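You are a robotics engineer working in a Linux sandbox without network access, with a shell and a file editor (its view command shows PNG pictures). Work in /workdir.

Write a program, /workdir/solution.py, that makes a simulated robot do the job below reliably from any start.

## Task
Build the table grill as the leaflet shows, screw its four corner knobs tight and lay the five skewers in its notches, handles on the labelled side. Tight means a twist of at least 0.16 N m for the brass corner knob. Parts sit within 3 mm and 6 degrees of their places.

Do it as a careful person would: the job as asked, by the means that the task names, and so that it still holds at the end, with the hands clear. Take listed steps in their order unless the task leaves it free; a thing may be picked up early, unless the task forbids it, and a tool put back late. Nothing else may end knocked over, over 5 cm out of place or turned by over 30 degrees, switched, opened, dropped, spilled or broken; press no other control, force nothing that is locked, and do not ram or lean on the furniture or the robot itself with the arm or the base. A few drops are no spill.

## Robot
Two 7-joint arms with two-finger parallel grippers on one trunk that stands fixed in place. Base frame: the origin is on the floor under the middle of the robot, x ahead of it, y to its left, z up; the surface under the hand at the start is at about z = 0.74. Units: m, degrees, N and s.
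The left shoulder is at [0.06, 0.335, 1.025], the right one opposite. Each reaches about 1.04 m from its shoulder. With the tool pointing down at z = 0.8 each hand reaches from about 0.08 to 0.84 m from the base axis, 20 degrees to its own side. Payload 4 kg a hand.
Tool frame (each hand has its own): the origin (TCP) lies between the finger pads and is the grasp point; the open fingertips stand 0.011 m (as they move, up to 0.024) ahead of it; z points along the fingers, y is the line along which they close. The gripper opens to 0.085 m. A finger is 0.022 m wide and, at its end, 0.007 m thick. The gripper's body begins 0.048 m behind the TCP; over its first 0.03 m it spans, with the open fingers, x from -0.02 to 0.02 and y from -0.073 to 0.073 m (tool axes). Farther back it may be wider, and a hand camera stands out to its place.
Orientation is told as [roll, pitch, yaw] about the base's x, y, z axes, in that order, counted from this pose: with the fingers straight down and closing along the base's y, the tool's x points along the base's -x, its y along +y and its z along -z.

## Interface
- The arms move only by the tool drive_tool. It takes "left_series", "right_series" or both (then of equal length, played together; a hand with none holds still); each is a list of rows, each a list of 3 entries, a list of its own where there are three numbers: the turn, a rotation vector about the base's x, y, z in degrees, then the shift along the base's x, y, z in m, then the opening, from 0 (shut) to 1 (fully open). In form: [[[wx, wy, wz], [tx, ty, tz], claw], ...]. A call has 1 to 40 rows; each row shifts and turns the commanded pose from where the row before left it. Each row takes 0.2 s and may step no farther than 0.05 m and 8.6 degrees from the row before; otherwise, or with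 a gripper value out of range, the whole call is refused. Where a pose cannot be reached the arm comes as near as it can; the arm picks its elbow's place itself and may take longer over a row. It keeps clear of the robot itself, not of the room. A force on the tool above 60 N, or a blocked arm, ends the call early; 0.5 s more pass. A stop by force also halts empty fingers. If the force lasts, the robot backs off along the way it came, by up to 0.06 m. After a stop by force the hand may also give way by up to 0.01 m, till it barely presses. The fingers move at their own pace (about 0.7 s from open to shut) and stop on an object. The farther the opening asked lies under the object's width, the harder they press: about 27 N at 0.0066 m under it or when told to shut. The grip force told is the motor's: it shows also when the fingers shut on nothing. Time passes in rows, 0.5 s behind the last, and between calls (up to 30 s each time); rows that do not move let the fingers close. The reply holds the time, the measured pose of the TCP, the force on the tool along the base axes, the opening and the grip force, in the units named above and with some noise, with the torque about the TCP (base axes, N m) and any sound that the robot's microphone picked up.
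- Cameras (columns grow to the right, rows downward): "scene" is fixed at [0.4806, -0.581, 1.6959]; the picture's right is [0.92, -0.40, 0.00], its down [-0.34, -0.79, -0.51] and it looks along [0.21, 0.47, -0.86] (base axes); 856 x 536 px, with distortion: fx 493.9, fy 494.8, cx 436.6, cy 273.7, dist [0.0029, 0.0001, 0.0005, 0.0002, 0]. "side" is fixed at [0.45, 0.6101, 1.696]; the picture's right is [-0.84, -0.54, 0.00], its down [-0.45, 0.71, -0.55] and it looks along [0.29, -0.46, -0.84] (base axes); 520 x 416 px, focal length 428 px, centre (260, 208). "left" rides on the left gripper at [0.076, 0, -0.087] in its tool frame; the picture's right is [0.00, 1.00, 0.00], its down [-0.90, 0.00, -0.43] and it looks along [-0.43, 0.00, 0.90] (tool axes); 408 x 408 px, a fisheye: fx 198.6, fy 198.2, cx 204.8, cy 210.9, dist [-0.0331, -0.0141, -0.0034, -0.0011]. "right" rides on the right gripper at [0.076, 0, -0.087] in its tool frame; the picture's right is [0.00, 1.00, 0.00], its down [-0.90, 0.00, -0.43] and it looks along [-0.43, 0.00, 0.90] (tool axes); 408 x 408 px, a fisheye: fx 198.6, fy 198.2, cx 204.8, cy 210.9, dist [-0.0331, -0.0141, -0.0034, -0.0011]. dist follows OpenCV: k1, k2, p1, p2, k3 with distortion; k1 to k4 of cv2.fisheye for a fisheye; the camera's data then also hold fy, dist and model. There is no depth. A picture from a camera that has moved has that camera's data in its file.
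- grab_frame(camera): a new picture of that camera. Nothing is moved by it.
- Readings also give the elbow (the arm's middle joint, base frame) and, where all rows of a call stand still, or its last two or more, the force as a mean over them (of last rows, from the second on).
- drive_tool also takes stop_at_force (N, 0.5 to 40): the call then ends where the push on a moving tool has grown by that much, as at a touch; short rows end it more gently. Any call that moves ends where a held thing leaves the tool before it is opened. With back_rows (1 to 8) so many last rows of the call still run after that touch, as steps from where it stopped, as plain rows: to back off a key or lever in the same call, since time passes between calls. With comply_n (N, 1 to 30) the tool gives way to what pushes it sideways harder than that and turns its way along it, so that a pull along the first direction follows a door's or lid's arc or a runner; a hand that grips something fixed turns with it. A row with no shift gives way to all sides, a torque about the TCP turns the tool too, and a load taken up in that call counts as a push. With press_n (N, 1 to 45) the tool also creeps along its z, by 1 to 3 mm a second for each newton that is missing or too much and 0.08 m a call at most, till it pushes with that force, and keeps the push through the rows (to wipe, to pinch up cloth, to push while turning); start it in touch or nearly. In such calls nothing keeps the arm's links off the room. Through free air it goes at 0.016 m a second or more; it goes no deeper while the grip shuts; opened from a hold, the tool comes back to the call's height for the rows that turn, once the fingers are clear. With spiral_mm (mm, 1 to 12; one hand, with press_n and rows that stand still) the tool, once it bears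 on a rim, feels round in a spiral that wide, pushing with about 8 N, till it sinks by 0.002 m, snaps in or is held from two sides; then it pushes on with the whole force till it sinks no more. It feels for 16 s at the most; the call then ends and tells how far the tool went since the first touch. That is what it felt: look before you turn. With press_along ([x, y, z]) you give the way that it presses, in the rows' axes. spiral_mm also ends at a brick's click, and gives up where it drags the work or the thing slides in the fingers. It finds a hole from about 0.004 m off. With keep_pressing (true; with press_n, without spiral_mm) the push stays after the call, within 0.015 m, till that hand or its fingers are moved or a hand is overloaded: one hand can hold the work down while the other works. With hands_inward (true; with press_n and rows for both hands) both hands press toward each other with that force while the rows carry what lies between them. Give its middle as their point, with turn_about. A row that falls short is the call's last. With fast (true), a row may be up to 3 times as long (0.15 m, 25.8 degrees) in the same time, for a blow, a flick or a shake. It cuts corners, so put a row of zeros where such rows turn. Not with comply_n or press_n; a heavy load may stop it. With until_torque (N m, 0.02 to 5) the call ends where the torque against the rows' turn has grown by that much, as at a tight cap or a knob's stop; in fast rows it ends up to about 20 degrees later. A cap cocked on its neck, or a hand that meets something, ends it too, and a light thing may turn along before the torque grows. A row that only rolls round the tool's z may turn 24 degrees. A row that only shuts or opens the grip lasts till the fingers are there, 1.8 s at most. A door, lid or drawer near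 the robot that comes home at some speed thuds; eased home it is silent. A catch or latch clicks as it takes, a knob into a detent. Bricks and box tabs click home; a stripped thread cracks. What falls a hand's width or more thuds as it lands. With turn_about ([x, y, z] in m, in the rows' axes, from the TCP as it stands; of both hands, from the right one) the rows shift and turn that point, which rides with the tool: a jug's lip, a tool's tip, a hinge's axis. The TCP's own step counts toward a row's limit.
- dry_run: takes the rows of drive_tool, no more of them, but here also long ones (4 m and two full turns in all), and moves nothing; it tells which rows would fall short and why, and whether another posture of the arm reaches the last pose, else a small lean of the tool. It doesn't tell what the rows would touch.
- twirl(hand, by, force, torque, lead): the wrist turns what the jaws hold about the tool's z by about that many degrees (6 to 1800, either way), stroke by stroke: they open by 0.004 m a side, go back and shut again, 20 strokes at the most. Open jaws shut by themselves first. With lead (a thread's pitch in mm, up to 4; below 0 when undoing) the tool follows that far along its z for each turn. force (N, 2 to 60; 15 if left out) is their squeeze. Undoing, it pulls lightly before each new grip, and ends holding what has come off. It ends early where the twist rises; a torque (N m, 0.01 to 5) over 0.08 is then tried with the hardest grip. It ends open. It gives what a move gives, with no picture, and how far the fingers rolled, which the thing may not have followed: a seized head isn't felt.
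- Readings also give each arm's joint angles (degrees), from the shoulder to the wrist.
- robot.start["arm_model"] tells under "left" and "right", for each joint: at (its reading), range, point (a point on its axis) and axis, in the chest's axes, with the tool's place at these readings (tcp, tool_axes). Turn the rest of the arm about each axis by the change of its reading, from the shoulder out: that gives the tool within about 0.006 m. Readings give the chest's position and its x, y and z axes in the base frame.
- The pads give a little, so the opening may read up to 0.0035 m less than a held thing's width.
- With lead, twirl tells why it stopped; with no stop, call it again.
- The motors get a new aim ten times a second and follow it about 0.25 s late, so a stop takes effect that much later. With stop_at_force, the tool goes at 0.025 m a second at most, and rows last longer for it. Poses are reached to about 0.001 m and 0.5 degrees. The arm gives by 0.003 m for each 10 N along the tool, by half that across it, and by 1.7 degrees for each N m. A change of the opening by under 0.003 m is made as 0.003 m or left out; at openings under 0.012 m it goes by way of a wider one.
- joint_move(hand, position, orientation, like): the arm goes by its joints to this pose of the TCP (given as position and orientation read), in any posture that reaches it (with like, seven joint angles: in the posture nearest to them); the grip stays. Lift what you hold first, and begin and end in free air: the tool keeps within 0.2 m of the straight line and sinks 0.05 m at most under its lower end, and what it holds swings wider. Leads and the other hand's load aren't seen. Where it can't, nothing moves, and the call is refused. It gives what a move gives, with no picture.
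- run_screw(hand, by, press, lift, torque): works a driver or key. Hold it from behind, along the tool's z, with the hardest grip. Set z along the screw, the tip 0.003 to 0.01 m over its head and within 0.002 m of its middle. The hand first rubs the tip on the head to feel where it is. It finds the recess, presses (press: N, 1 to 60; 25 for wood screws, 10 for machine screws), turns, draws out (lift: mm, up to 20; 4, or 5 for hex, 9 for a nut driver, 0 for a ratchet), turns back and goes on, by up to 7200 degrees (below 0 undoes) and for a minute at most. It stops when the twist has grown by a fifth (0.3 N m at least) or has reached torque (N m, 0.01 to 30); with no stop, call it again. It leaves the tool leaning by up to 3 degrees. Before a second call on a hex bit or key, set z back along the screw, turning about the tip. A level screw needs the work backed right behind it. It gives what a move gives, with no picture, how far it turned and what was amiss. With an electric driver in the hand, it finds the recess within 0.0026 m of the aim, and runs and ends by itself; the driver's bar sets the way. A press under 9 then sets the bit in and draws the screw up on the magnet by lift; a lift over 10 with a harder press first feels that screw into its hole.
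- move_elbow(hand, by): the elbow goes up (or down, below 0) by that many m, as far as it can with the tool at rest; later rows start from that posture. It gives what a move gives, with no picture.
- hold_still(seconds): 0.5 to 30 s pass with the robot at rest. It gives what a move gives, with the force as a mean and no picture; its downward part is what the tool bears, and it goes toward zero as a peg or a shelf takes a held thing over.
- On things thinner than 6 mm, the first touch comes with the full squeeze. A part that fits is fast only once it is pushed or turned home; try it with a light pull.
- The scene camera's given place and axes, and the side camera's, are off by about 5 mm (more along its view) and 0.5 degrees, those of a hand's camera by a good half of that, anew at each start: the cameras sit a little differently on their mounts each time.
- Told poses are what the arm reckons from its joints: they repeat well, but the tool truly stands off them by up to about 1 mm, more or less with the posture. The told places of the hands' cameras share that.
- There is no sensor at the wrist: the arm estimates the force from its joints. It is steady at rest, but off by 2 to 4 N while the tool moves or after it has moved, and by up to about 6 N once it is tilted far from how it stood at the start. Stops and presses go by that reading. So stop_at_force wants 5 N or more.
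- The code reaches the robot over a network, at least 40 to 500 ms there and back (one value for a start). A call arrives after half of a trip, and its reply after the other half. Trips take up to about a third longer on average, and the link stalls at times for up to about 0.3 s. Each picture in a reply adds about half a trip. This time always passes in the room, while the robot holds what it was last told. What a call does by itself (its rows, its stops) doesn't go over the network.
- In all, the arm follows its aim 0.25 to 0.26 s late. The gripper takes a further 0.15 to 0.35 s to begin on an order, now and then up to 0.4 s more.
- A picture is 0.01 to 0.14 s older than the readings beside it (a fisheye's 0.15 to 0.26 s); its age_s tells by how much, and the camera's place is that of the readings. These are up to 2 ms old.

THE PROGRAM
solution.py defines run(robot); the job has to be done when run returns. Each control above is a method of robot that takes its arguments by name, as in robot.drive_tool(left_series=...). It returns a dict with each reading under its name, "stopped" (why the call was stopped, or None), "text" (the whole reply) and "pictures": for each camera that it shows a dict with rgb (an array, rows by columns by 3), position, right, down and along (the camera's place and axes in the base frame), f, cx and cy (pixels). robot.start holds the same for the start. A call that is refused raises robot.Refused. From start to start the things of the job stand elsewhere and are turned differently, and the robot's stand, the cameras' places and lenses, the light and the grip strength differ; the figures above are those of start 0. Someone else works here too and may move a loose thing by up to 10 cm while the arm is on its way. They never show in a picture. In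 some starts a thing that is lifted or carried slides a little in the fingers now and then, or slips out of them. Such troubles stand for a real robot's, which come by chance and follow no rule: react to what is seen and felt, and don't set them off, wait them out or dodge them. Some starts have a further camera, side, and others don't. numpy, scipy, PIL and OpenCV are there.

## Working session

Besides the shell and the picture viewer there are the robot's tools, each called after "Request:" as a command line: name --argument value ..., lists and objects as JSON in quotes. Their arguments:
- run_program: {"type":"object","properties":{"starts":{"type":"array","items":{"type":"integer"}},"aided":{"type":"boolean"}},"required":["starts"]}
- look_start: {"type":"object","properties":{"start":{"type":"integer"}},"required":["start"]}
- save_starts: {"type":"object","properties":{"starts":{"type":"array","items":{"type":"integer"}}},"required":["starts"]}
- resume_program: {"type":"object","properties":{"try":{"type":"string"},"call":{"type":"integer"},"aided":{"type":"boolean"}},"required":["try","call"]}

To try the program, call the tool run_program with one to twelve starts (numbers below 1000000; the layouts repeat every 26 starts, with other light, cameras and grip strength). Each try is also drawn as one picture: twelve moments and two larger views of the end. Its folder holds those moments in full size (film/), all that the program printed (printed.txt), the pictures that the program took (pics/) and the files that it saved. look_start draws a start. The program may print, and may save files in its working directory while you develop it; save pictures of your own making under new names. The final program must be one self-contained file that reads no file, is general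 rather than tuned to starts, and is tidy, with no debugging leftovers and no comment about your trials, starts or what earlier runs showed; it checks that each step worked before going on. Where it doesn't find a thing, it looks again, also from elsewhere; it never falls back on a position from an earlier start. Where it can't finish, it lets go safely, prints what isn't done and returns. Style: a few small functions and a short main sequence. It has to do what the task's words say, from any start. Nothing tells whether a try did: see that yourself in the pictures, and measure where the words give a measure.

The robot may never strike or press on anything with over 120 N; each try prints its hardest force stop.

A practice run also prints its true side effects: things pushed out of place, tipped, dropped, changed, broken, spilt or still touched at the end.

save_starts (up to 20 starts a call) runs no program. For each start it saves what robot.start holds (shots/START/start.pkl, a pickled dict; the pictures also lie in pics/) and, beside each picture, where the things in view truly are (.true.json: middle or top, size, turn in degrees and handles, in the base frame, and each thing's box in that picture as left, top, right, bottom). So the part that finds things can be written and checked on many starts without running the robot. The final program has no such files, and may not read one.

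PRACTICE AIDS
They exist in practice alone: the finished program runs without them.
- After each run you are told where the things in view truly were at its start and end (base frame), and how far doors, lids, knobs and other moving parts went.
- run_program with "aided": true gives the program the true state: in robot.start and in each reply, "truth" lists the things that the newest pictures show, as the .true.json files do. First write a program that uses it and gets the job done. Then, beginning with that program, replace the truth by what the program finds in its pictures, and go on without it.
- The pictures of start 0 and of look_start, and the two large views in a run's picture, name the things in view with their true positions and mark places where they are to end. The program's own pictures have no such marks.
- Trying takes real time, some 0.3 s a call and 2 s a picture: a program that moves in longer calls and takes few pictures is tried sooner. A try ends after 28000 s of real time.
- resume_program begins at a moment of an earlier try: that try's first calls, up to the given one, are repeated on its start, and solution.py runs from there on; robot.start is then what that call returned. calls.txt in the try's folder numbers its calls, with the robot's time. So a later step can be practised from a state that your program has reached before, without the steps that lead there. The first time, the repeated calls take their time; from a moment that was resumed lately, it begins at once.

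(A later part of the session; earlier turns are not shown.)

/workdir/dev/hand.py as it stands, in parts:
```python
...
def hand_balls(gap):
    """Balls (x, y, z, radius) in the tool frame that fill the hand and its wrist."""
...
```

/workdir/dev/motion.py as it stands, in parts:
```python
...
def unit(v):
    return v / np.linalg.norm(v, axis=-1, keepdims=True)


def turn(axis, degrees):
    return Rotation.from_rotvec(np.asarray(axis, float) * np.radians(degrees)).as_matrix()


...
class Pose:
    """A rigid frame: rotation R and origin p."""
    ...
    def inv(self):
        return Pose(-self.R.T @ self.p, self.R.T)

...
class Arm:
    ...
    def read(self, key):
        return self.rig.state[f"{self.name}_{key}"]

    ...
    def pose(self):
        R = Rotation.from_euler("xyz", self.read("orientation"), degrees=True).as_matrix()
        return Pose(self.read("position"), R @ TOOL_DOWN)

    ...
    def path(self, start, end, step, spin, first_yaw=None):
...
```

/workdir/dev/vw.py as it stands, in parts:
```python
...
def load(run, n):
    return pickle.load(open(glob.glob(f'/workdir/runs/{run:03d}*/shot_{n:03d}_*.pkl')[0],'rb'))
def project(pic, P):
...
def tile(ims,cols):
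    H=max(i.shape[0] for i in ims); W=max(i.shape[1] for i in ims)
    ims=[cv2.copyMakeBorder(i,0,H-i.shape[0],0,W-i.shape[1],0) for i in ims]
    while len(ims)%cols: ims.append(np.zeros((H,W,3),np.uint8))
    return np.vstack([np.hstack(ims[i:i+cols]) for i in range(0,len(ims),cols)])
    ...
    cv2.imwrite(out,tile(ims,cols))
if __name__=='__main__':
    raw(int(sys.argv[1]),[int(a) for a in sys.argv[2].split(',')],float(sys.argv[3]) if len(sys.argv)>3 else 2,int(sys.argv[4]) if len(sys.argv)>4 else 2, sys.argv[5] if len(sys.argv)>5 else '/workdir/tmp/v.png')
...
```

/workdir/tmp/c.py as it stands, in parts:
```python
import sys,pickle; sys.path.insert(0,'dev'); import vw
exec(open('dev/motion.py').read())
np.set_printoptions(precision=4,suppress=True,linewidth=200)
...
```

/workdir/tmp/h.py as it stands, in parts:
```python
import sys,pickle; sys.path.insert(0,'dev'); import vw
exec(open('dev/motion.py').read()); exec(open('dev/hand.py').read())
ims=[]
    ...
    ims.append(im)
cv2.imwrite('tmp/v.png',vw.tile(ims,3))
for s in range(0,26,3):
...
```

```bash
cd /workdir && cat > tmp/cal.py <<'E'
import sys,pickle; sys.path.insert(0,'dev'); import vw
exec(open('dev/motion.py').read()); exec(open('dev/hand.py').read())
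from scipy.ndimage import map_coordinates, gaussian_filter
np.set_printoptions(precision=3,suppress=True,linewidth=200)
MOUNT=Pose((0.0763,0,-0.0866),np.array([[0,1,0],[-0.9028,0,-0.43],[-0.43,0,0.9028]]).T)
def small(t): return Pose(np.array(t[:3])/1000,turn(t[3:6],1))
def cam(pic): return Pose(pic['position'],np.array([pic['right'],pic['down'],pic['along']]).T)
def proj(pic,C,P):
    p=dict(pic); p.update(position=C.p,right=C.R[:,0],down=C.R[:,1],along=C.R[:,2]); return vw.project(p,P)
def inside(B,P): return ((P[:,None]>B[None,:,0])&(P[:,None]<B[None,:,1])).all(-1).any(-1)
def edges(B,step):
    out=[]
    for i,(lo,hi) in enumerate(B):
        for a in range(3):
            b,c=(a+1)%3,(a+2)%3; n=max(2,int((hi-lo)[a]/step))
            for sb in (0,1):
                for sc in (0,1):
                    for t in (np.arange(n)+1)/(n+1):
                        u=np.zeros(3); u[a],u[b],u[c]=t,sb,sc; out.append((i,a,*u))
    E=np.array(out); idx=E[:,0].astype(int); ax=E[:,1].astype(int); U=E[:,2:]
    P=B[idx,0]+U*(B[idx,1]-B[idx,0]); I=np.eye(3)
    cnt=sum(inside(B,P+1e-4*(s*I[(ax+1)%3]+t*I[(ax+2)%3])).astype(int) for s in(-1,1) for t in(-1,1))
    k=cnt%2==1
    return idx[k],ax[k],U[k],cnt[k]
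def hidden(B,P,eye):
    d=eye-P; d=d/np.linalg.norm(d,axis=1,keepdims=True); d[np.abs(d)<1e-9]=1e-9
    t=(B[None]+np.array([1e-5,-1e-5])[:,None]-P[:,None,None])/d[:,None,None]
    t0=t.min(2).max(-1); t1=t.max(2).min(-1)
    return ((t1>t0)&(t1>0)).any(1)
def handmask(pic,gap):
    m=np.zeros((408,408),np.uint8); cv2.circle(m,(205,211),194,1,-1)
    Bl=hand_balls(gap); Bl=Bl[(Bl[:,0]<0.04)&(Bl[:,2]>-0.11)]
    uv=proj(pic,MOUNT,Bl[:,:3]); d=np.linalg.norm(Bl[:,:3]-MOUNT.p,axis=1)
    for (u,v),r,dd in zip(uv,Bl[:,3],d): cv2.circle(m,(int(u),int(v)),int(230*r/dd+9),0,-1)
    return m
def calibrate(model,dims,free,shots,pose,step=0.003,rounds=(5,4,3,2.5,2,1.5,1.5,1.5),eye0=None,posesig=None,chan=None,occl=None,jit=0.4):
    pics=[vw.load(*s) for s in shots]; keys=list(free); nd=len(keys)
    cams=sorted({p[1] for p in pics}); th=np.zeros(nd+6*len(cams)+6+6*len(pics))
    sig=np.r_[[2.]*nd,[3,3,3,.3,.3,.3]*len(cams),posesig or [1e-3]*6,[jit,jit,jit,jit/5,jit/5,jit/5]*len(pics)]
    if eye0:
        for i,c in enumerate(cams): th[nd+6*i:nd+6*i+6]=eye0[c]; sig[nd+6*i:nd+6*i+6]/=30
    th0=th.copy()
    def boxes(th):
        d=dict(dims); d.update({k:dims[k]+th[i] for i,k in enumerate(keys)}); return np.sort(np.array(model(d),float)/1000,axis=1)
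    def camof(j,th):
        i=nd+6*cams.index(pics[j][1]); o=nd+6*len(cams)+6+6*j
        return cam(pics[j][2])@small(th[i:i+6])@small(th[o:o+6])
    def poseof(th): o=nd+6*len(cams); return pose@small(th[o:o+6])
    idx,ax,U,cnt=edges(boxes(th),step)
    def pts(th): B=boxes(th); return B[idx,0]+U*(B[idx,1]-B[idx,0])
    imgs=[(chan or (lambda a:a.mean(2)))(p[2]['rgb'].astype(float)) for p in pics]
    for rng in rounds:
        A=[];r=[];W=[]; P=pts(th); T=poseof(th); dP=[pts(th+np.eye(len(th))[i]*0.05) for i in range(nd)]; dbg=[]
        for j,(tag,cn,pic,st) in enumerate(pics):
            C=camof(j,th); uv=proj(pic,C,T@P); m=handmask(pic,st[cn+'_finger_gap'])
            q=np.clip(uv.round().astype(int),0,407); k=(m[q[:,1],q[:,0]]>0)&~hidden(boxes(th),P,T.inv()@C.p)
            if occl is not None: k&=~hidden(occl,T@P,C.p)
            uv=uv[k]; t=proj(pic,C,T@(P[k]+1e-4*np.eye(3)[ax[k]]))-uv; t=unit(t); n=t[:,::-1]*[1,-1]
            s=np.arange(-rng-2,rng+2.01,0.25)
            g=0
            for al in (-1,0,1):
                x=uv[:,None]+s[None,:,None]*n[:,None]+al*t[:,None]
                g=g+map_coordinates(imgs[j],[x[...,1],x[...,0]],order=3)/3
            gs=(g[:,4:]-g[:,:-4]); g=np.abs(gs); s=s[2:-2]
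            pk=(g[:,1:-1]>g[:,2:])&(g[:,1:-1]>=g[:,:-2]); sc=np.sqrt(g[:,1:-1])*pk*np.exp(-0.5*(s[1:-1]/(rng*0.6))**2)
            b=sc.argmax(1)+1; ar=np.arange(len(b)); g0,g1,g2=g[ar,b-1],g[ar,b],g[ar,b+1]
            off=s[b]+0.25*np.clip(0.5*(g0-g2)/(g0-2*g1+g2-1e-9),-1,1); w=np.minimum(g1/15,1)**2*(sc.max(1)>0)
            J=np.zeros((len(uv),len(th)))
            for i in range(len(th)):
                o=nd+6*len(cams)+6
                if i>=o and not o+6*j<=i<o+6*j+6: continue
                t2=th.copy(); t2[i]+=0.05
                J[:,i]=((proj(pic,camof(j,t2),poseof(t2)@(dP[i] if i<nd else P)[k])-uv)*n).sum(1)/0.05
            A.append(J); r.append(off); W.append(w); dbg.append((uv,n,off,w,np.sign(gs[ar,b])))
        A,r,W=np.vstack(A),np.concatenate(r),np.concatenate(W); d=np.zeros(len(th))
        for _ in range(5):
            w=W/(1+((r-A@d)/(rng/4))**2)/0.8**2
            H=A.T@(A*w[:,None])+np.diag(sig**-2.); d=np.linalg.solve(H,A.T@(w*r)-(th-th0)/sig**2)
        th+=d
    sd=np.sqrt(np.diag(np.linalg.inv(H)))
    print('rms',np.sqrt((w*r*r).sum()/w.sum()),'polarity bias',(w*r*np.concatenate([x[4] for x in dbg])).sum()/w.sum())
    print({k:(round(float(dims[k]+th[i]),2),round(float(sd[i]),2)) for i,k in enumerate(keys)})
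    for i,c in enumerate(cams): print(c,th[nd+6*i:nd+6*i+6])
    print('pose',th[nd+6*len(cams):][:6]); print(th[nd+6*len(cams)+6:].reshape(-1,6).std(0))
    ims=[]
    for (tag,cn,pic,st),(uv,n,off,w,_) in zip(pics,dbg):
        im=cv2.resize(np.ascontiguousarray(pic['rgb'][:,:,::-1]),None,fx=3,fy=3,interpolation=cv2.INTER_CUBIC)
        for p,o in zip(uv,off): cv2.circle(im,tuple(((p+0.5)*3-0.5).round().astype(int).tolist()),1,(0,255,0) if abs(o)<0.7 else (0,0,255),-1)
        ims.append(im[:900])
    return ims
def pan(d):
    B=[]
    for sx in (1,-1):
        B.append([(sx*d['ix'],-d['oy'],d['z0']),(sx*d['ox'],d['oy'],d['zr'])])
        B.append([(sx*d['lx'],-d['iy'],d['z0']),(sx*d['ix'],d['iy'],d['zl'])])
        B.append([(-d['ox'],sx*d['iy'],d['z0']),(d['ox'],sx*d['oy'],d['zr'])])
        for sy in (1,-1):
            s=np.array([sx,sy,1]); a,b,h,w,l=d['a'],d['b'],d['h'],d['w'],d['l']
            for lo,hi in (((a-h,b-h,0),(a+h,b+h,d['zt'])),((a-h,b-l,d['zr']),(a-w,b-h,d['zt'])),((a+w,b-l,d['zr']),(a+h,b-h,d['zt'])),((a-l,b-h,d['zr']),(a-h,b-w,d['zt'])),((a-l,b+w,d['zr']),(a-h,b+h,d['zt']))):
                B.append([s*lo,s*hi])
    B.append([(-d['ix'],-d['rb'],d['z0']),(d['ix'],d['rb'],d['zb'])])
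    B.append([(-d['ix'],-d['iy'],d['z0']),(d['ix'],d['iy'],d['zf'])])
    return B
if __name__=='__main__':
    dims=dict(ix=61,ox=69,oy=134,iy=120,z0=20,zr=40,lx=54,zl=34,a=65,b=130,h=4.5,w=1.7,l=11,zt=109,rb=2,zb=40,zf=23)
    shots=[(5,i) for i in range(1,13)]+[(7,i) for i in range(10,15)]
    ims=calibrate(pan,dims,dims,shots,Pose((0.705,0.035,0.74)))
    cv2.imwrite('tmp/v.png',vw.tile([ims[i] for i in (2,5,8,11)],2))
E
time python3 tmp/cal.py
```

```text
rms 0.25221779982903425 polarity bias -0.003349723135106656
{'ix': (61.46, 0.06), 'ox': (67.99, 0.07), 'oy': (133.48, 0.13), 'iy': (120.42, 0.11), 'z0': (18.86, 0.38), 'zr': (39.44, 0.36), 'lx': (54.49, 0.06), 'zl': (32.71, 0.37), 'a': (65.21, 0.06), 'b': (130.49, 0.11), 'h': (4.45, 0.02), 'w': (1.55, 0.02), 'l': (10.86, 0.02), 'zt': (110.21, 0.38), 'rb': (2.02, 0.03), 'zb': (39.55, 0.37), 'zf': (20.56, 0.38)}
right [ 1.635 -0.091 -2.385 -0.139  0.098  0.082]
pose [-0. -0. -0. -0.  0. -0.]
[0.263 0.257 0.361 0.071 0.031 0.022]
real	0m12.538s
user	0m14.013s
sys	0m0.360s
```

View /workdir/tmp/v.png

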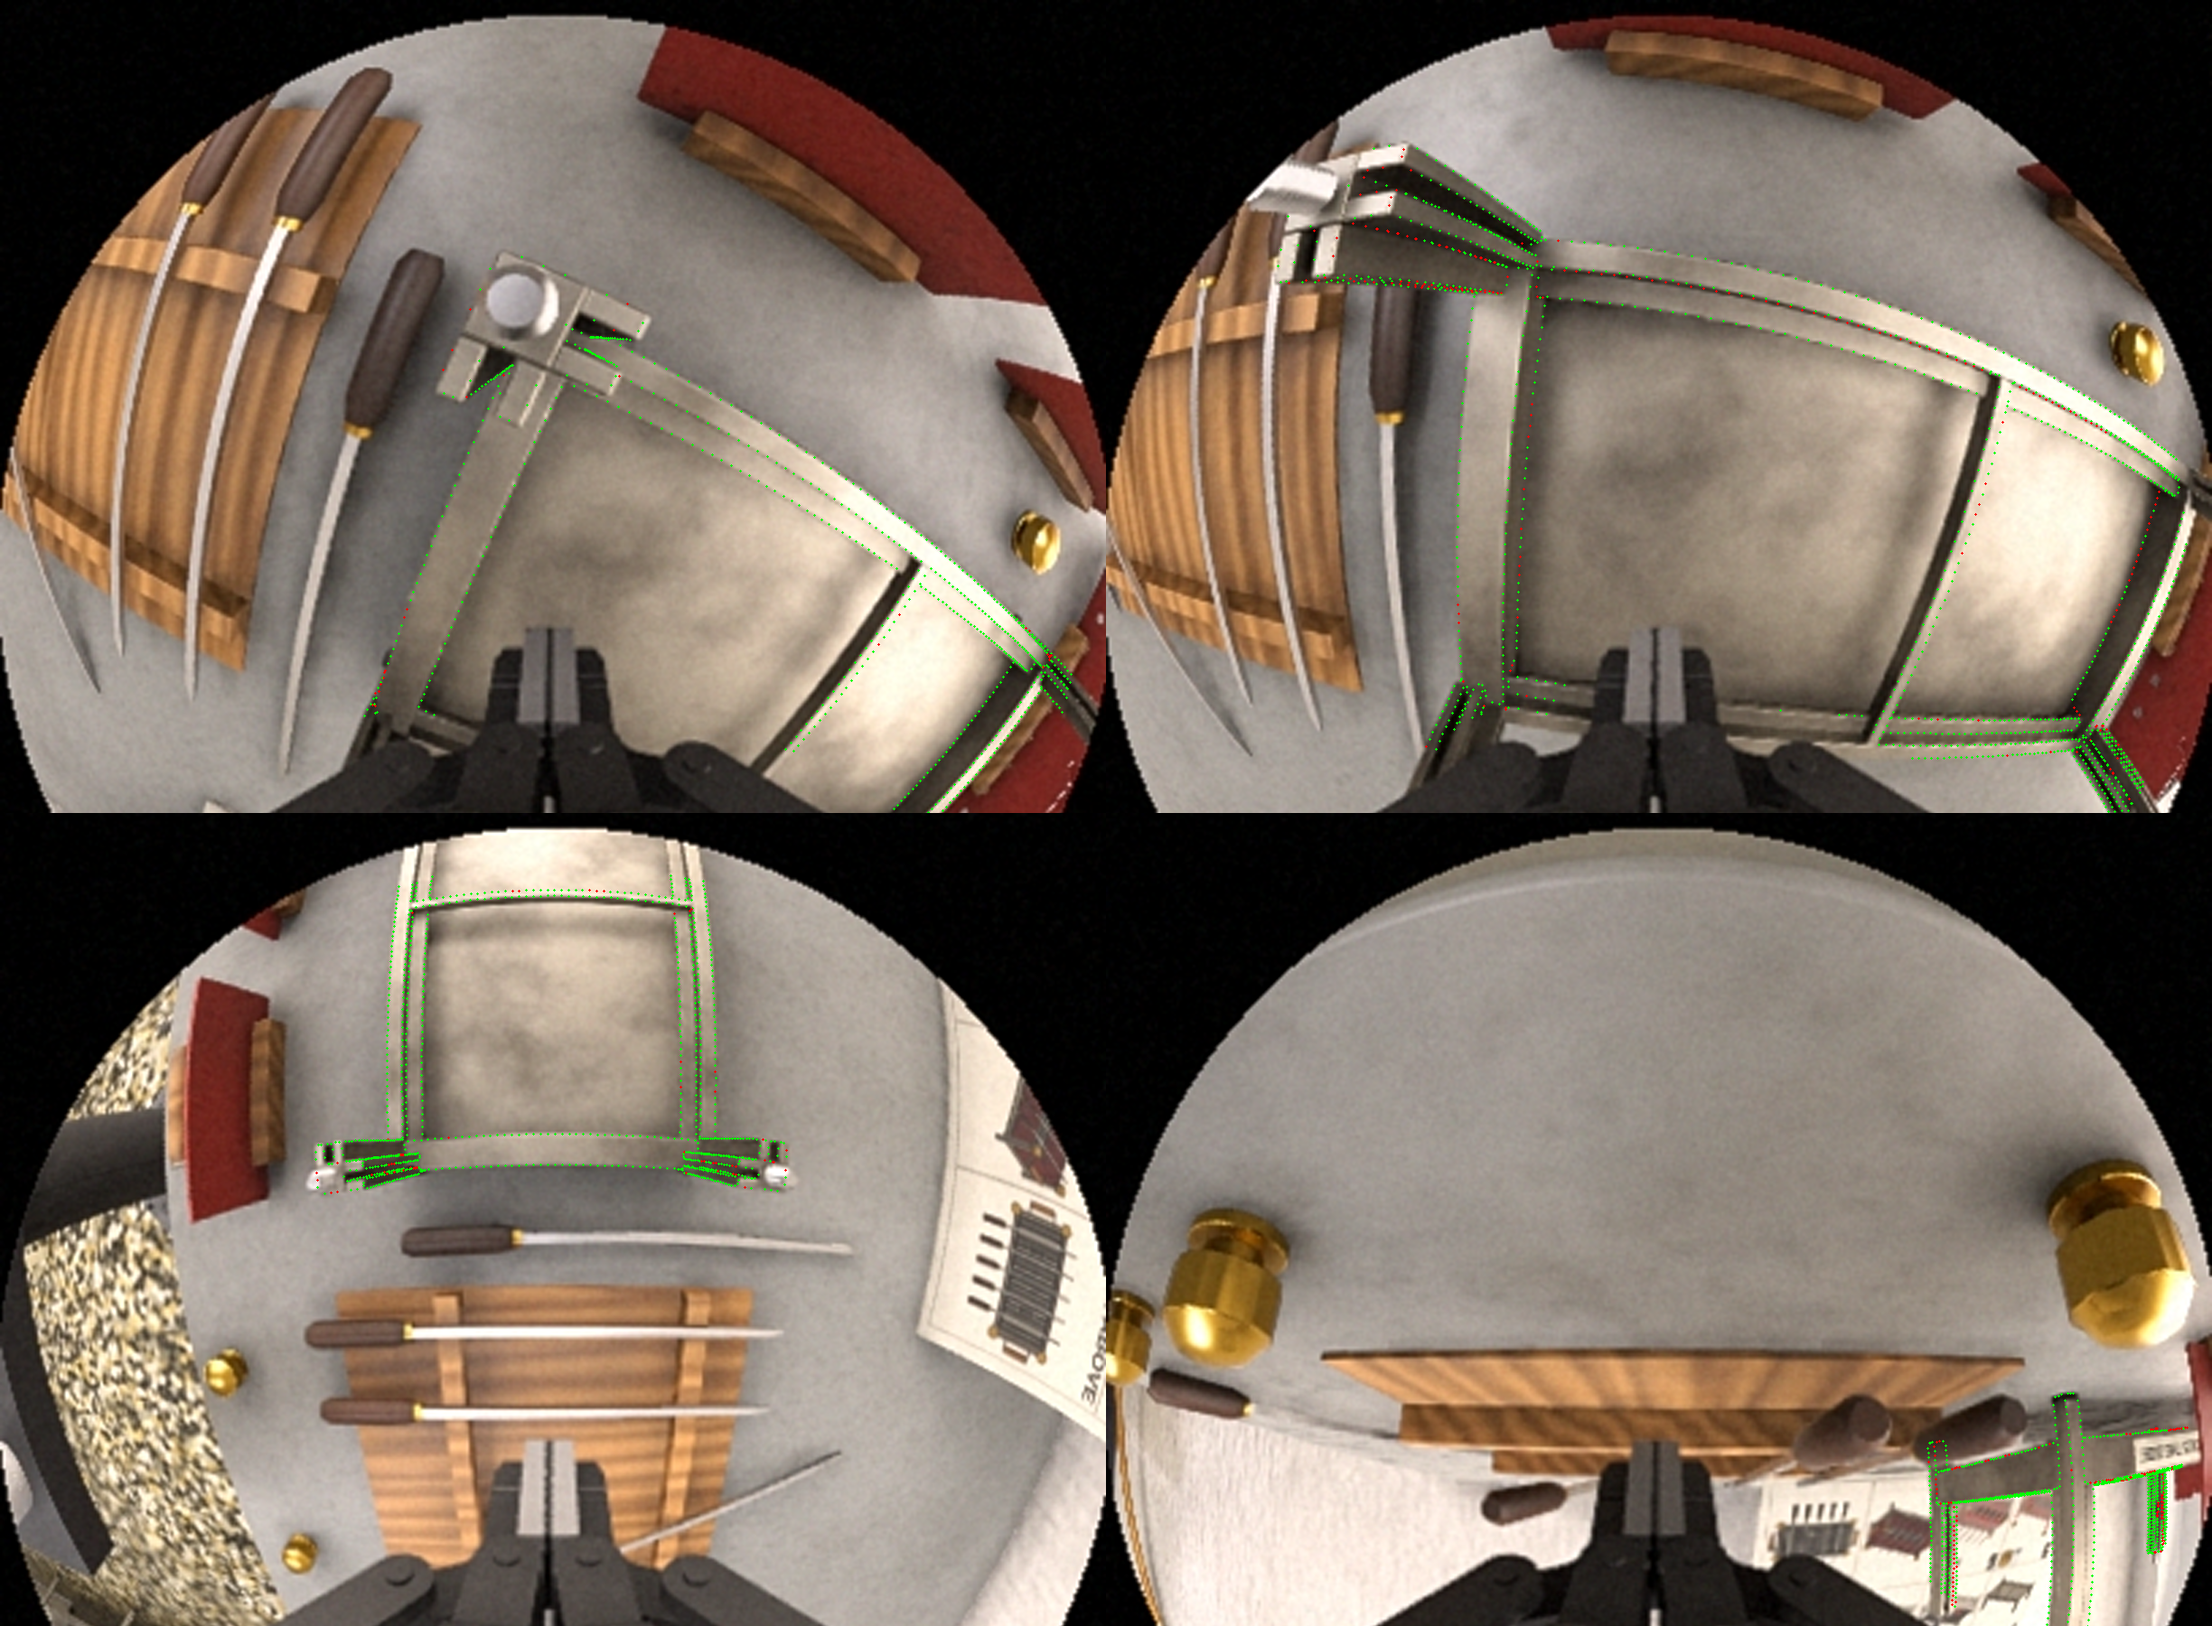

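```bash
cd /workdir && python3 dev/vw.py 5 15,16,17,18,19,20,22,23,24,25,14,13 1.2 4 tmp/v.png;  python3 dev/vw.py 4 2,3,4,5,6,7,8,9,10,11,12,13 1.2 4 tmp/v2.png
```

```text
(no output)
```

View /workdir/tmp/v.png

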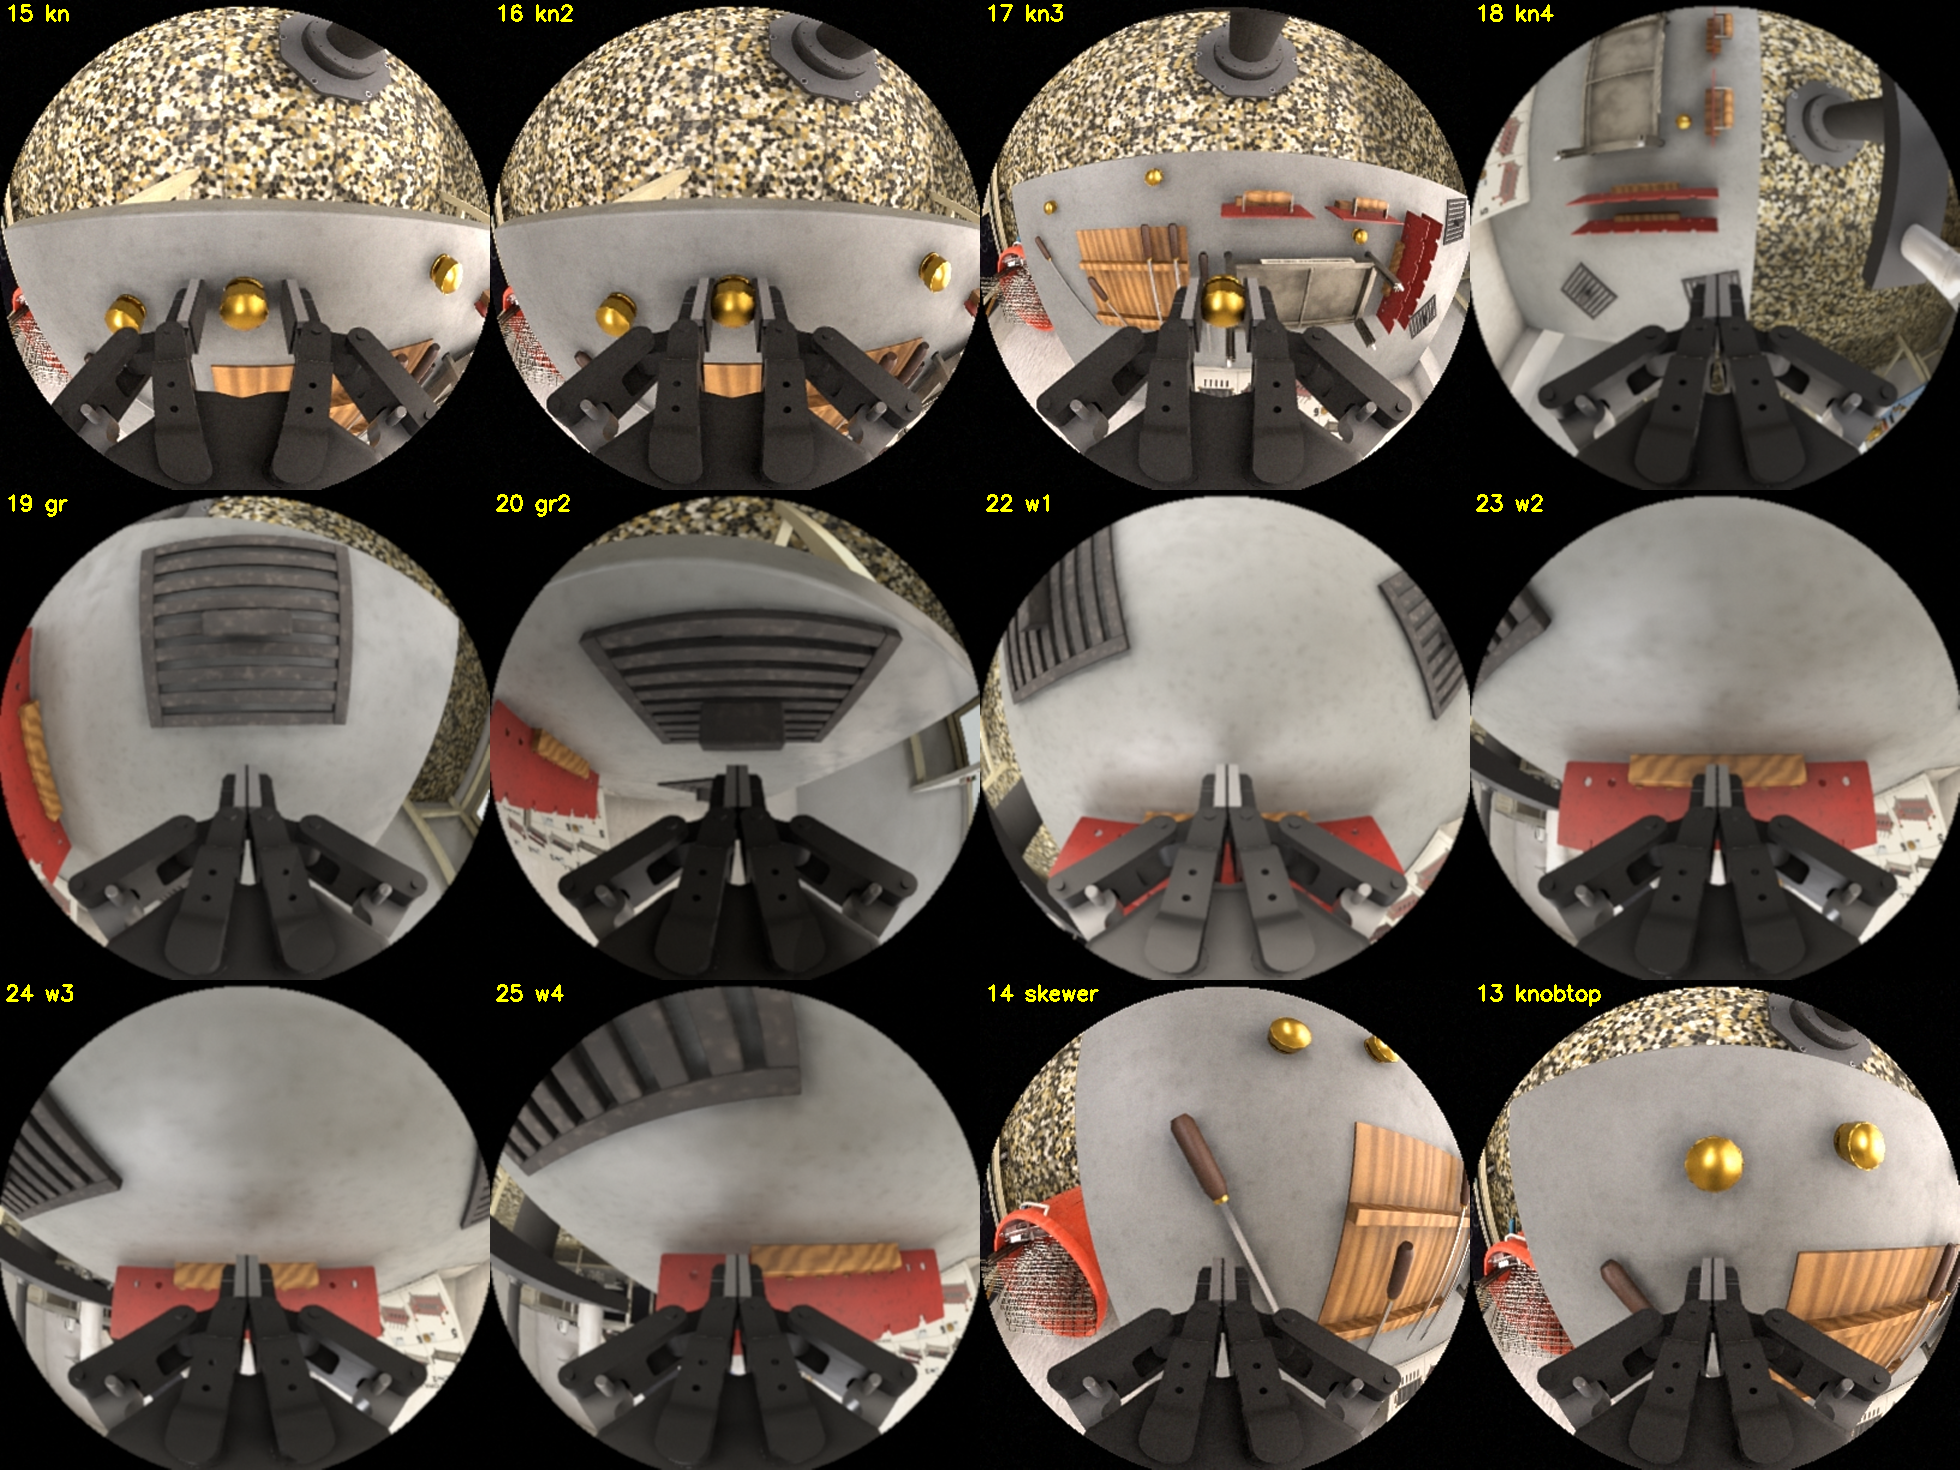

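View /workdir/tmp/v2.png

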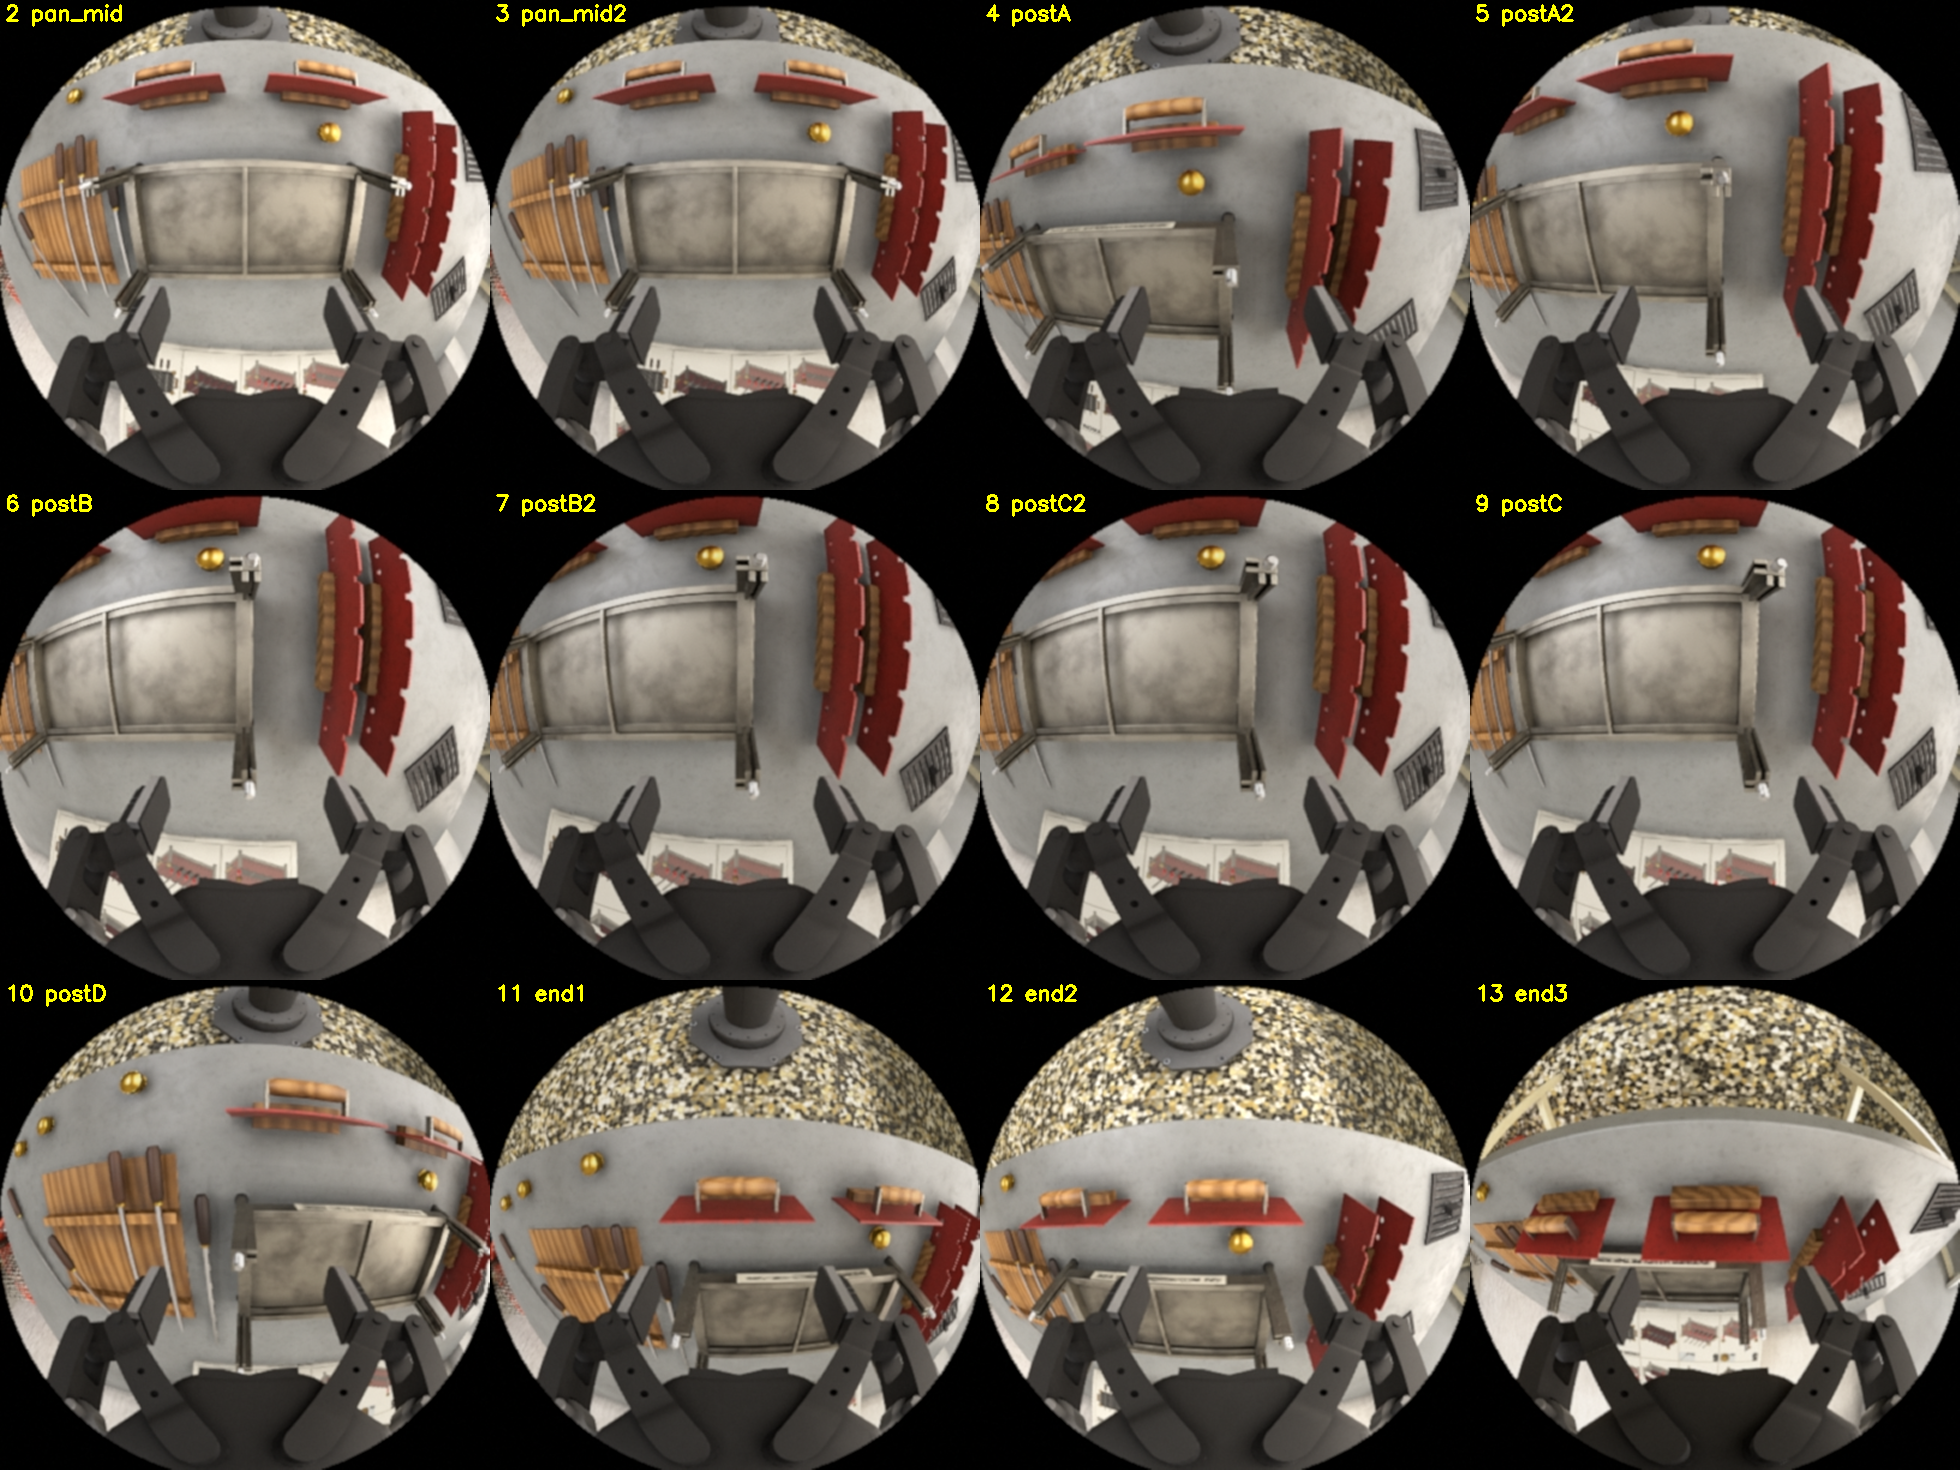

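```bash
cd /workdir && cat > tmp/cal2.py <<'E'
exec(open('tmp/cal.py').read().split("if __name__")[0])
P=dict(ix=61.25,ox=67.75,oy=133,iy=120,z0=19.5,zr=40,lx=54.3,zl=33.3,a=65,b=130,h=4.45,w=1.55,l=10.8,zt=110.5,rb=2,zb=40,zf=21)
T=Pose((0.705,0.035,0.74))
shots=[(5,i) for i in range(1,13)]+[(7,i) for i in range(10,15)]+[(4,i) for i in range(2,14)]
calibrate(pan,P,[],shots,T,step=0.005,rounds=(6,4,3,2,1.5,1.5))
E
python3 tmp/cal2.py
```

```text
rms 0.28643442522113843 polarity bias -0.009907362973210807
{}
left [-0.049  1.594 -1.347 -0.269  0.264  0.012]
right [ 1.778  0.058 -2.244 -0.128  0.103  0.084]
pose [-0. -0. -0. -0.  0. -0.]
[0.243 0.329 0.268 0.062 0.032 0.032]
```

```bash
cd /workdir && cat > tmp/cal2.py <<'E'
exec(open('tmp/cal.py').read().split("if __name__")[0])
P=dict(ix=61.25,ox=67.75,oy=133,iy=120,z0=19.5,zr=40,lx=54.3,zl=33.3,a=65,b=130,h=4.45,w=1.55,l=10.8,zt=110.5,rb=2,zb=40,zf=21)
T=Pose((0.705,0.035,0.74))
eye=dict(left=[-0.049,1.594,-1.347,-0.269,0.264,0.012],right=[1.778,0.058,-2.244,-0.128,0.103,0.084])
occ=np.sort(np.array(pan(P)),axis=1)/1000+T.p
def stands(d):
    B=[]
    for y in (-d['y'],d['y']):
        B+=[[(d['x']+s*d['g'],y-d['l'],0),(d['x']+s*d['w'],y+d['l'],d['h'])] for s in (1,-1)]
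        B+=[[(d['x']-1,y-59.5,3),(d['x']+1,y+59.5,73)]]
    return B
d=dict(x=-150,y=80,g=1.5,w=12,l=35,h=18)
ims=calibrate(stands,d,d,[(4,i) for i in (2,4,5,10,13)]+[(5,i) for i in (1,6,7,9,17,18)]+[(9,13),(9,17)],T,eye0=eye,occl=occ,rounds=(8,6,4,3,2,2))
def racks(d):
    B=[]
    for y in (d['y'],d['y2']):
        B+=[[(d['x']-d['l'],y+s*d['g'],0),(d['x']+d['l'],y+s*d['w'],d['h'])] for s in (1,-1)]
        B+=[[(d['x']-124.5,y-1,3),(d['x']+124.5,y+1,73)]]
    return B
d=dict(x=-35,y=210,y2=262,g=1.5,w=12,l=50,h=18)
ims2=calibrate(racks,d,d,[(4,i) for i in (4,5,6,9)]+[(5,i) for i in (18,19,23,24,25)]+[(9,1),(9,5),(9,19)],T,eye0=eye,occl=occ,rounds=(8,6,4,3,2,2))
def board(d):
    return [[(d['x0'],d['y0'],0),(d['x1'],d['y1'],d['h'])]]+[[(d[k]-d['w'],d['y0']+d['e'],0),(d[k]+d['w'],d['y1']-d['e'],d['h2'])] for k in ('a','b')]
d=dict(x0=-108,x1=98,y0=-410,y1=-190,h=4,h2=19,w=5,a=-50,b=70,e=0.5)
ims3=calibrate(board,d,d,[(5,i) for i in (1,9,10,11,12,13,14,17)]+[(4,10)],T,eye0=eye,occl=occ,rounds=(12,8,6,4,3,2,2))
def grate(d):
    B=[[(-d['w'],s*(d['l']-d['e']),0),(d['w'],s*d['l'],d['h'])] for s in (1,-1)]
    B+=[[(k*d['p']-d['b'],-d['l']+d['e'],0),(k*d['p']+d['b'],d['l']-d['e'],d['h2'])] for k in range(-4,5)]
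    return B+[[(-d['fw'],-d['fl'],0),(d['fw'],d['fl'],d['fh'])]]
d=dict(w=57.5,l=60,e=8,h=6.01,h2=6,p=13.3,b=4,fw=6,fl=20,fh=28)
ims4=calibrate(grate,d,[k for k in d if k not in ('h2',)],[(5,19),(5,20),(5,21),(5,22),(9,1),(9,2)],Pose((0.549,0.471,0.74),turn(Z,-169)),eye0=eye,posesig=[1,1,.01,.01,.01,1],rounds=(5,4,3,2,2))
cv2.imwrite('tmp/v.png',vw.tile([ims[4],ims2[6],ims3[1],ims4[0]],2))
E
python3 tmp/cal2.py | grep -v "^left\|^right\|^\["
```

```text
rms 0.4048464621965603 polarity bias -0.007714660381881395
{'x': (-150.91, 0.15), 'y': (80.22, 0.07), 'g': (1.59, 0.09), 'w': (12.1, 0.06), 'l': (39.94, 0.09), 'h': (19.2, 0.17)}
pose [-0. -0. -0.  0. -0.  0.]
rms 0.3842839343441393 polarity bias -0.14241334095444705
{'x': (-34.95, 0.18), 'y': (209.4, 0.16), 'y2': (261.05, 0.17), 'g': (1.5, 2.0), 'w': (11.7, 0.1), 'l': (53.07, 0.35), 'h': (18.9, 0.15)}
pose [ 0. -0.  0.  0. -0.  0.]
rms 0.3484905536399915 polarity bias 0.023225456720545594
{'x0': (-115.16, 0.21), 'x1': (82.82, 0.35), 'y0': (-405.21, 0.25), 'y1': (-195.65, 0.22), 'h': (2.66, 0.09), 'h2': (17.76, 0.14), 'w': (5.87, 0.04), 'a': (-50.9, 0.2), 'b': (71.17, 0.24), 'e': (0.16, 0.17)}
pose [-0. -0.  0. -0.  0. -0.]
rms 0.3109596606213169 polarity bias 0.004195426712270691
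{'w': (57.13, 0.14), 'l': (60.01, 0.11), 'e': (8.53, 0.09), 'h': (5.69, 0.14), 'p': (13.38, 0.02), 'b': (3.78, 0.02), 'fw': (5.64, 0.09), 'fl': (19.24, 0.15), 'fh': (27.91, 0.14)}
pose [ 0.934  0.62  -0.     0.     0.     0.493]
```

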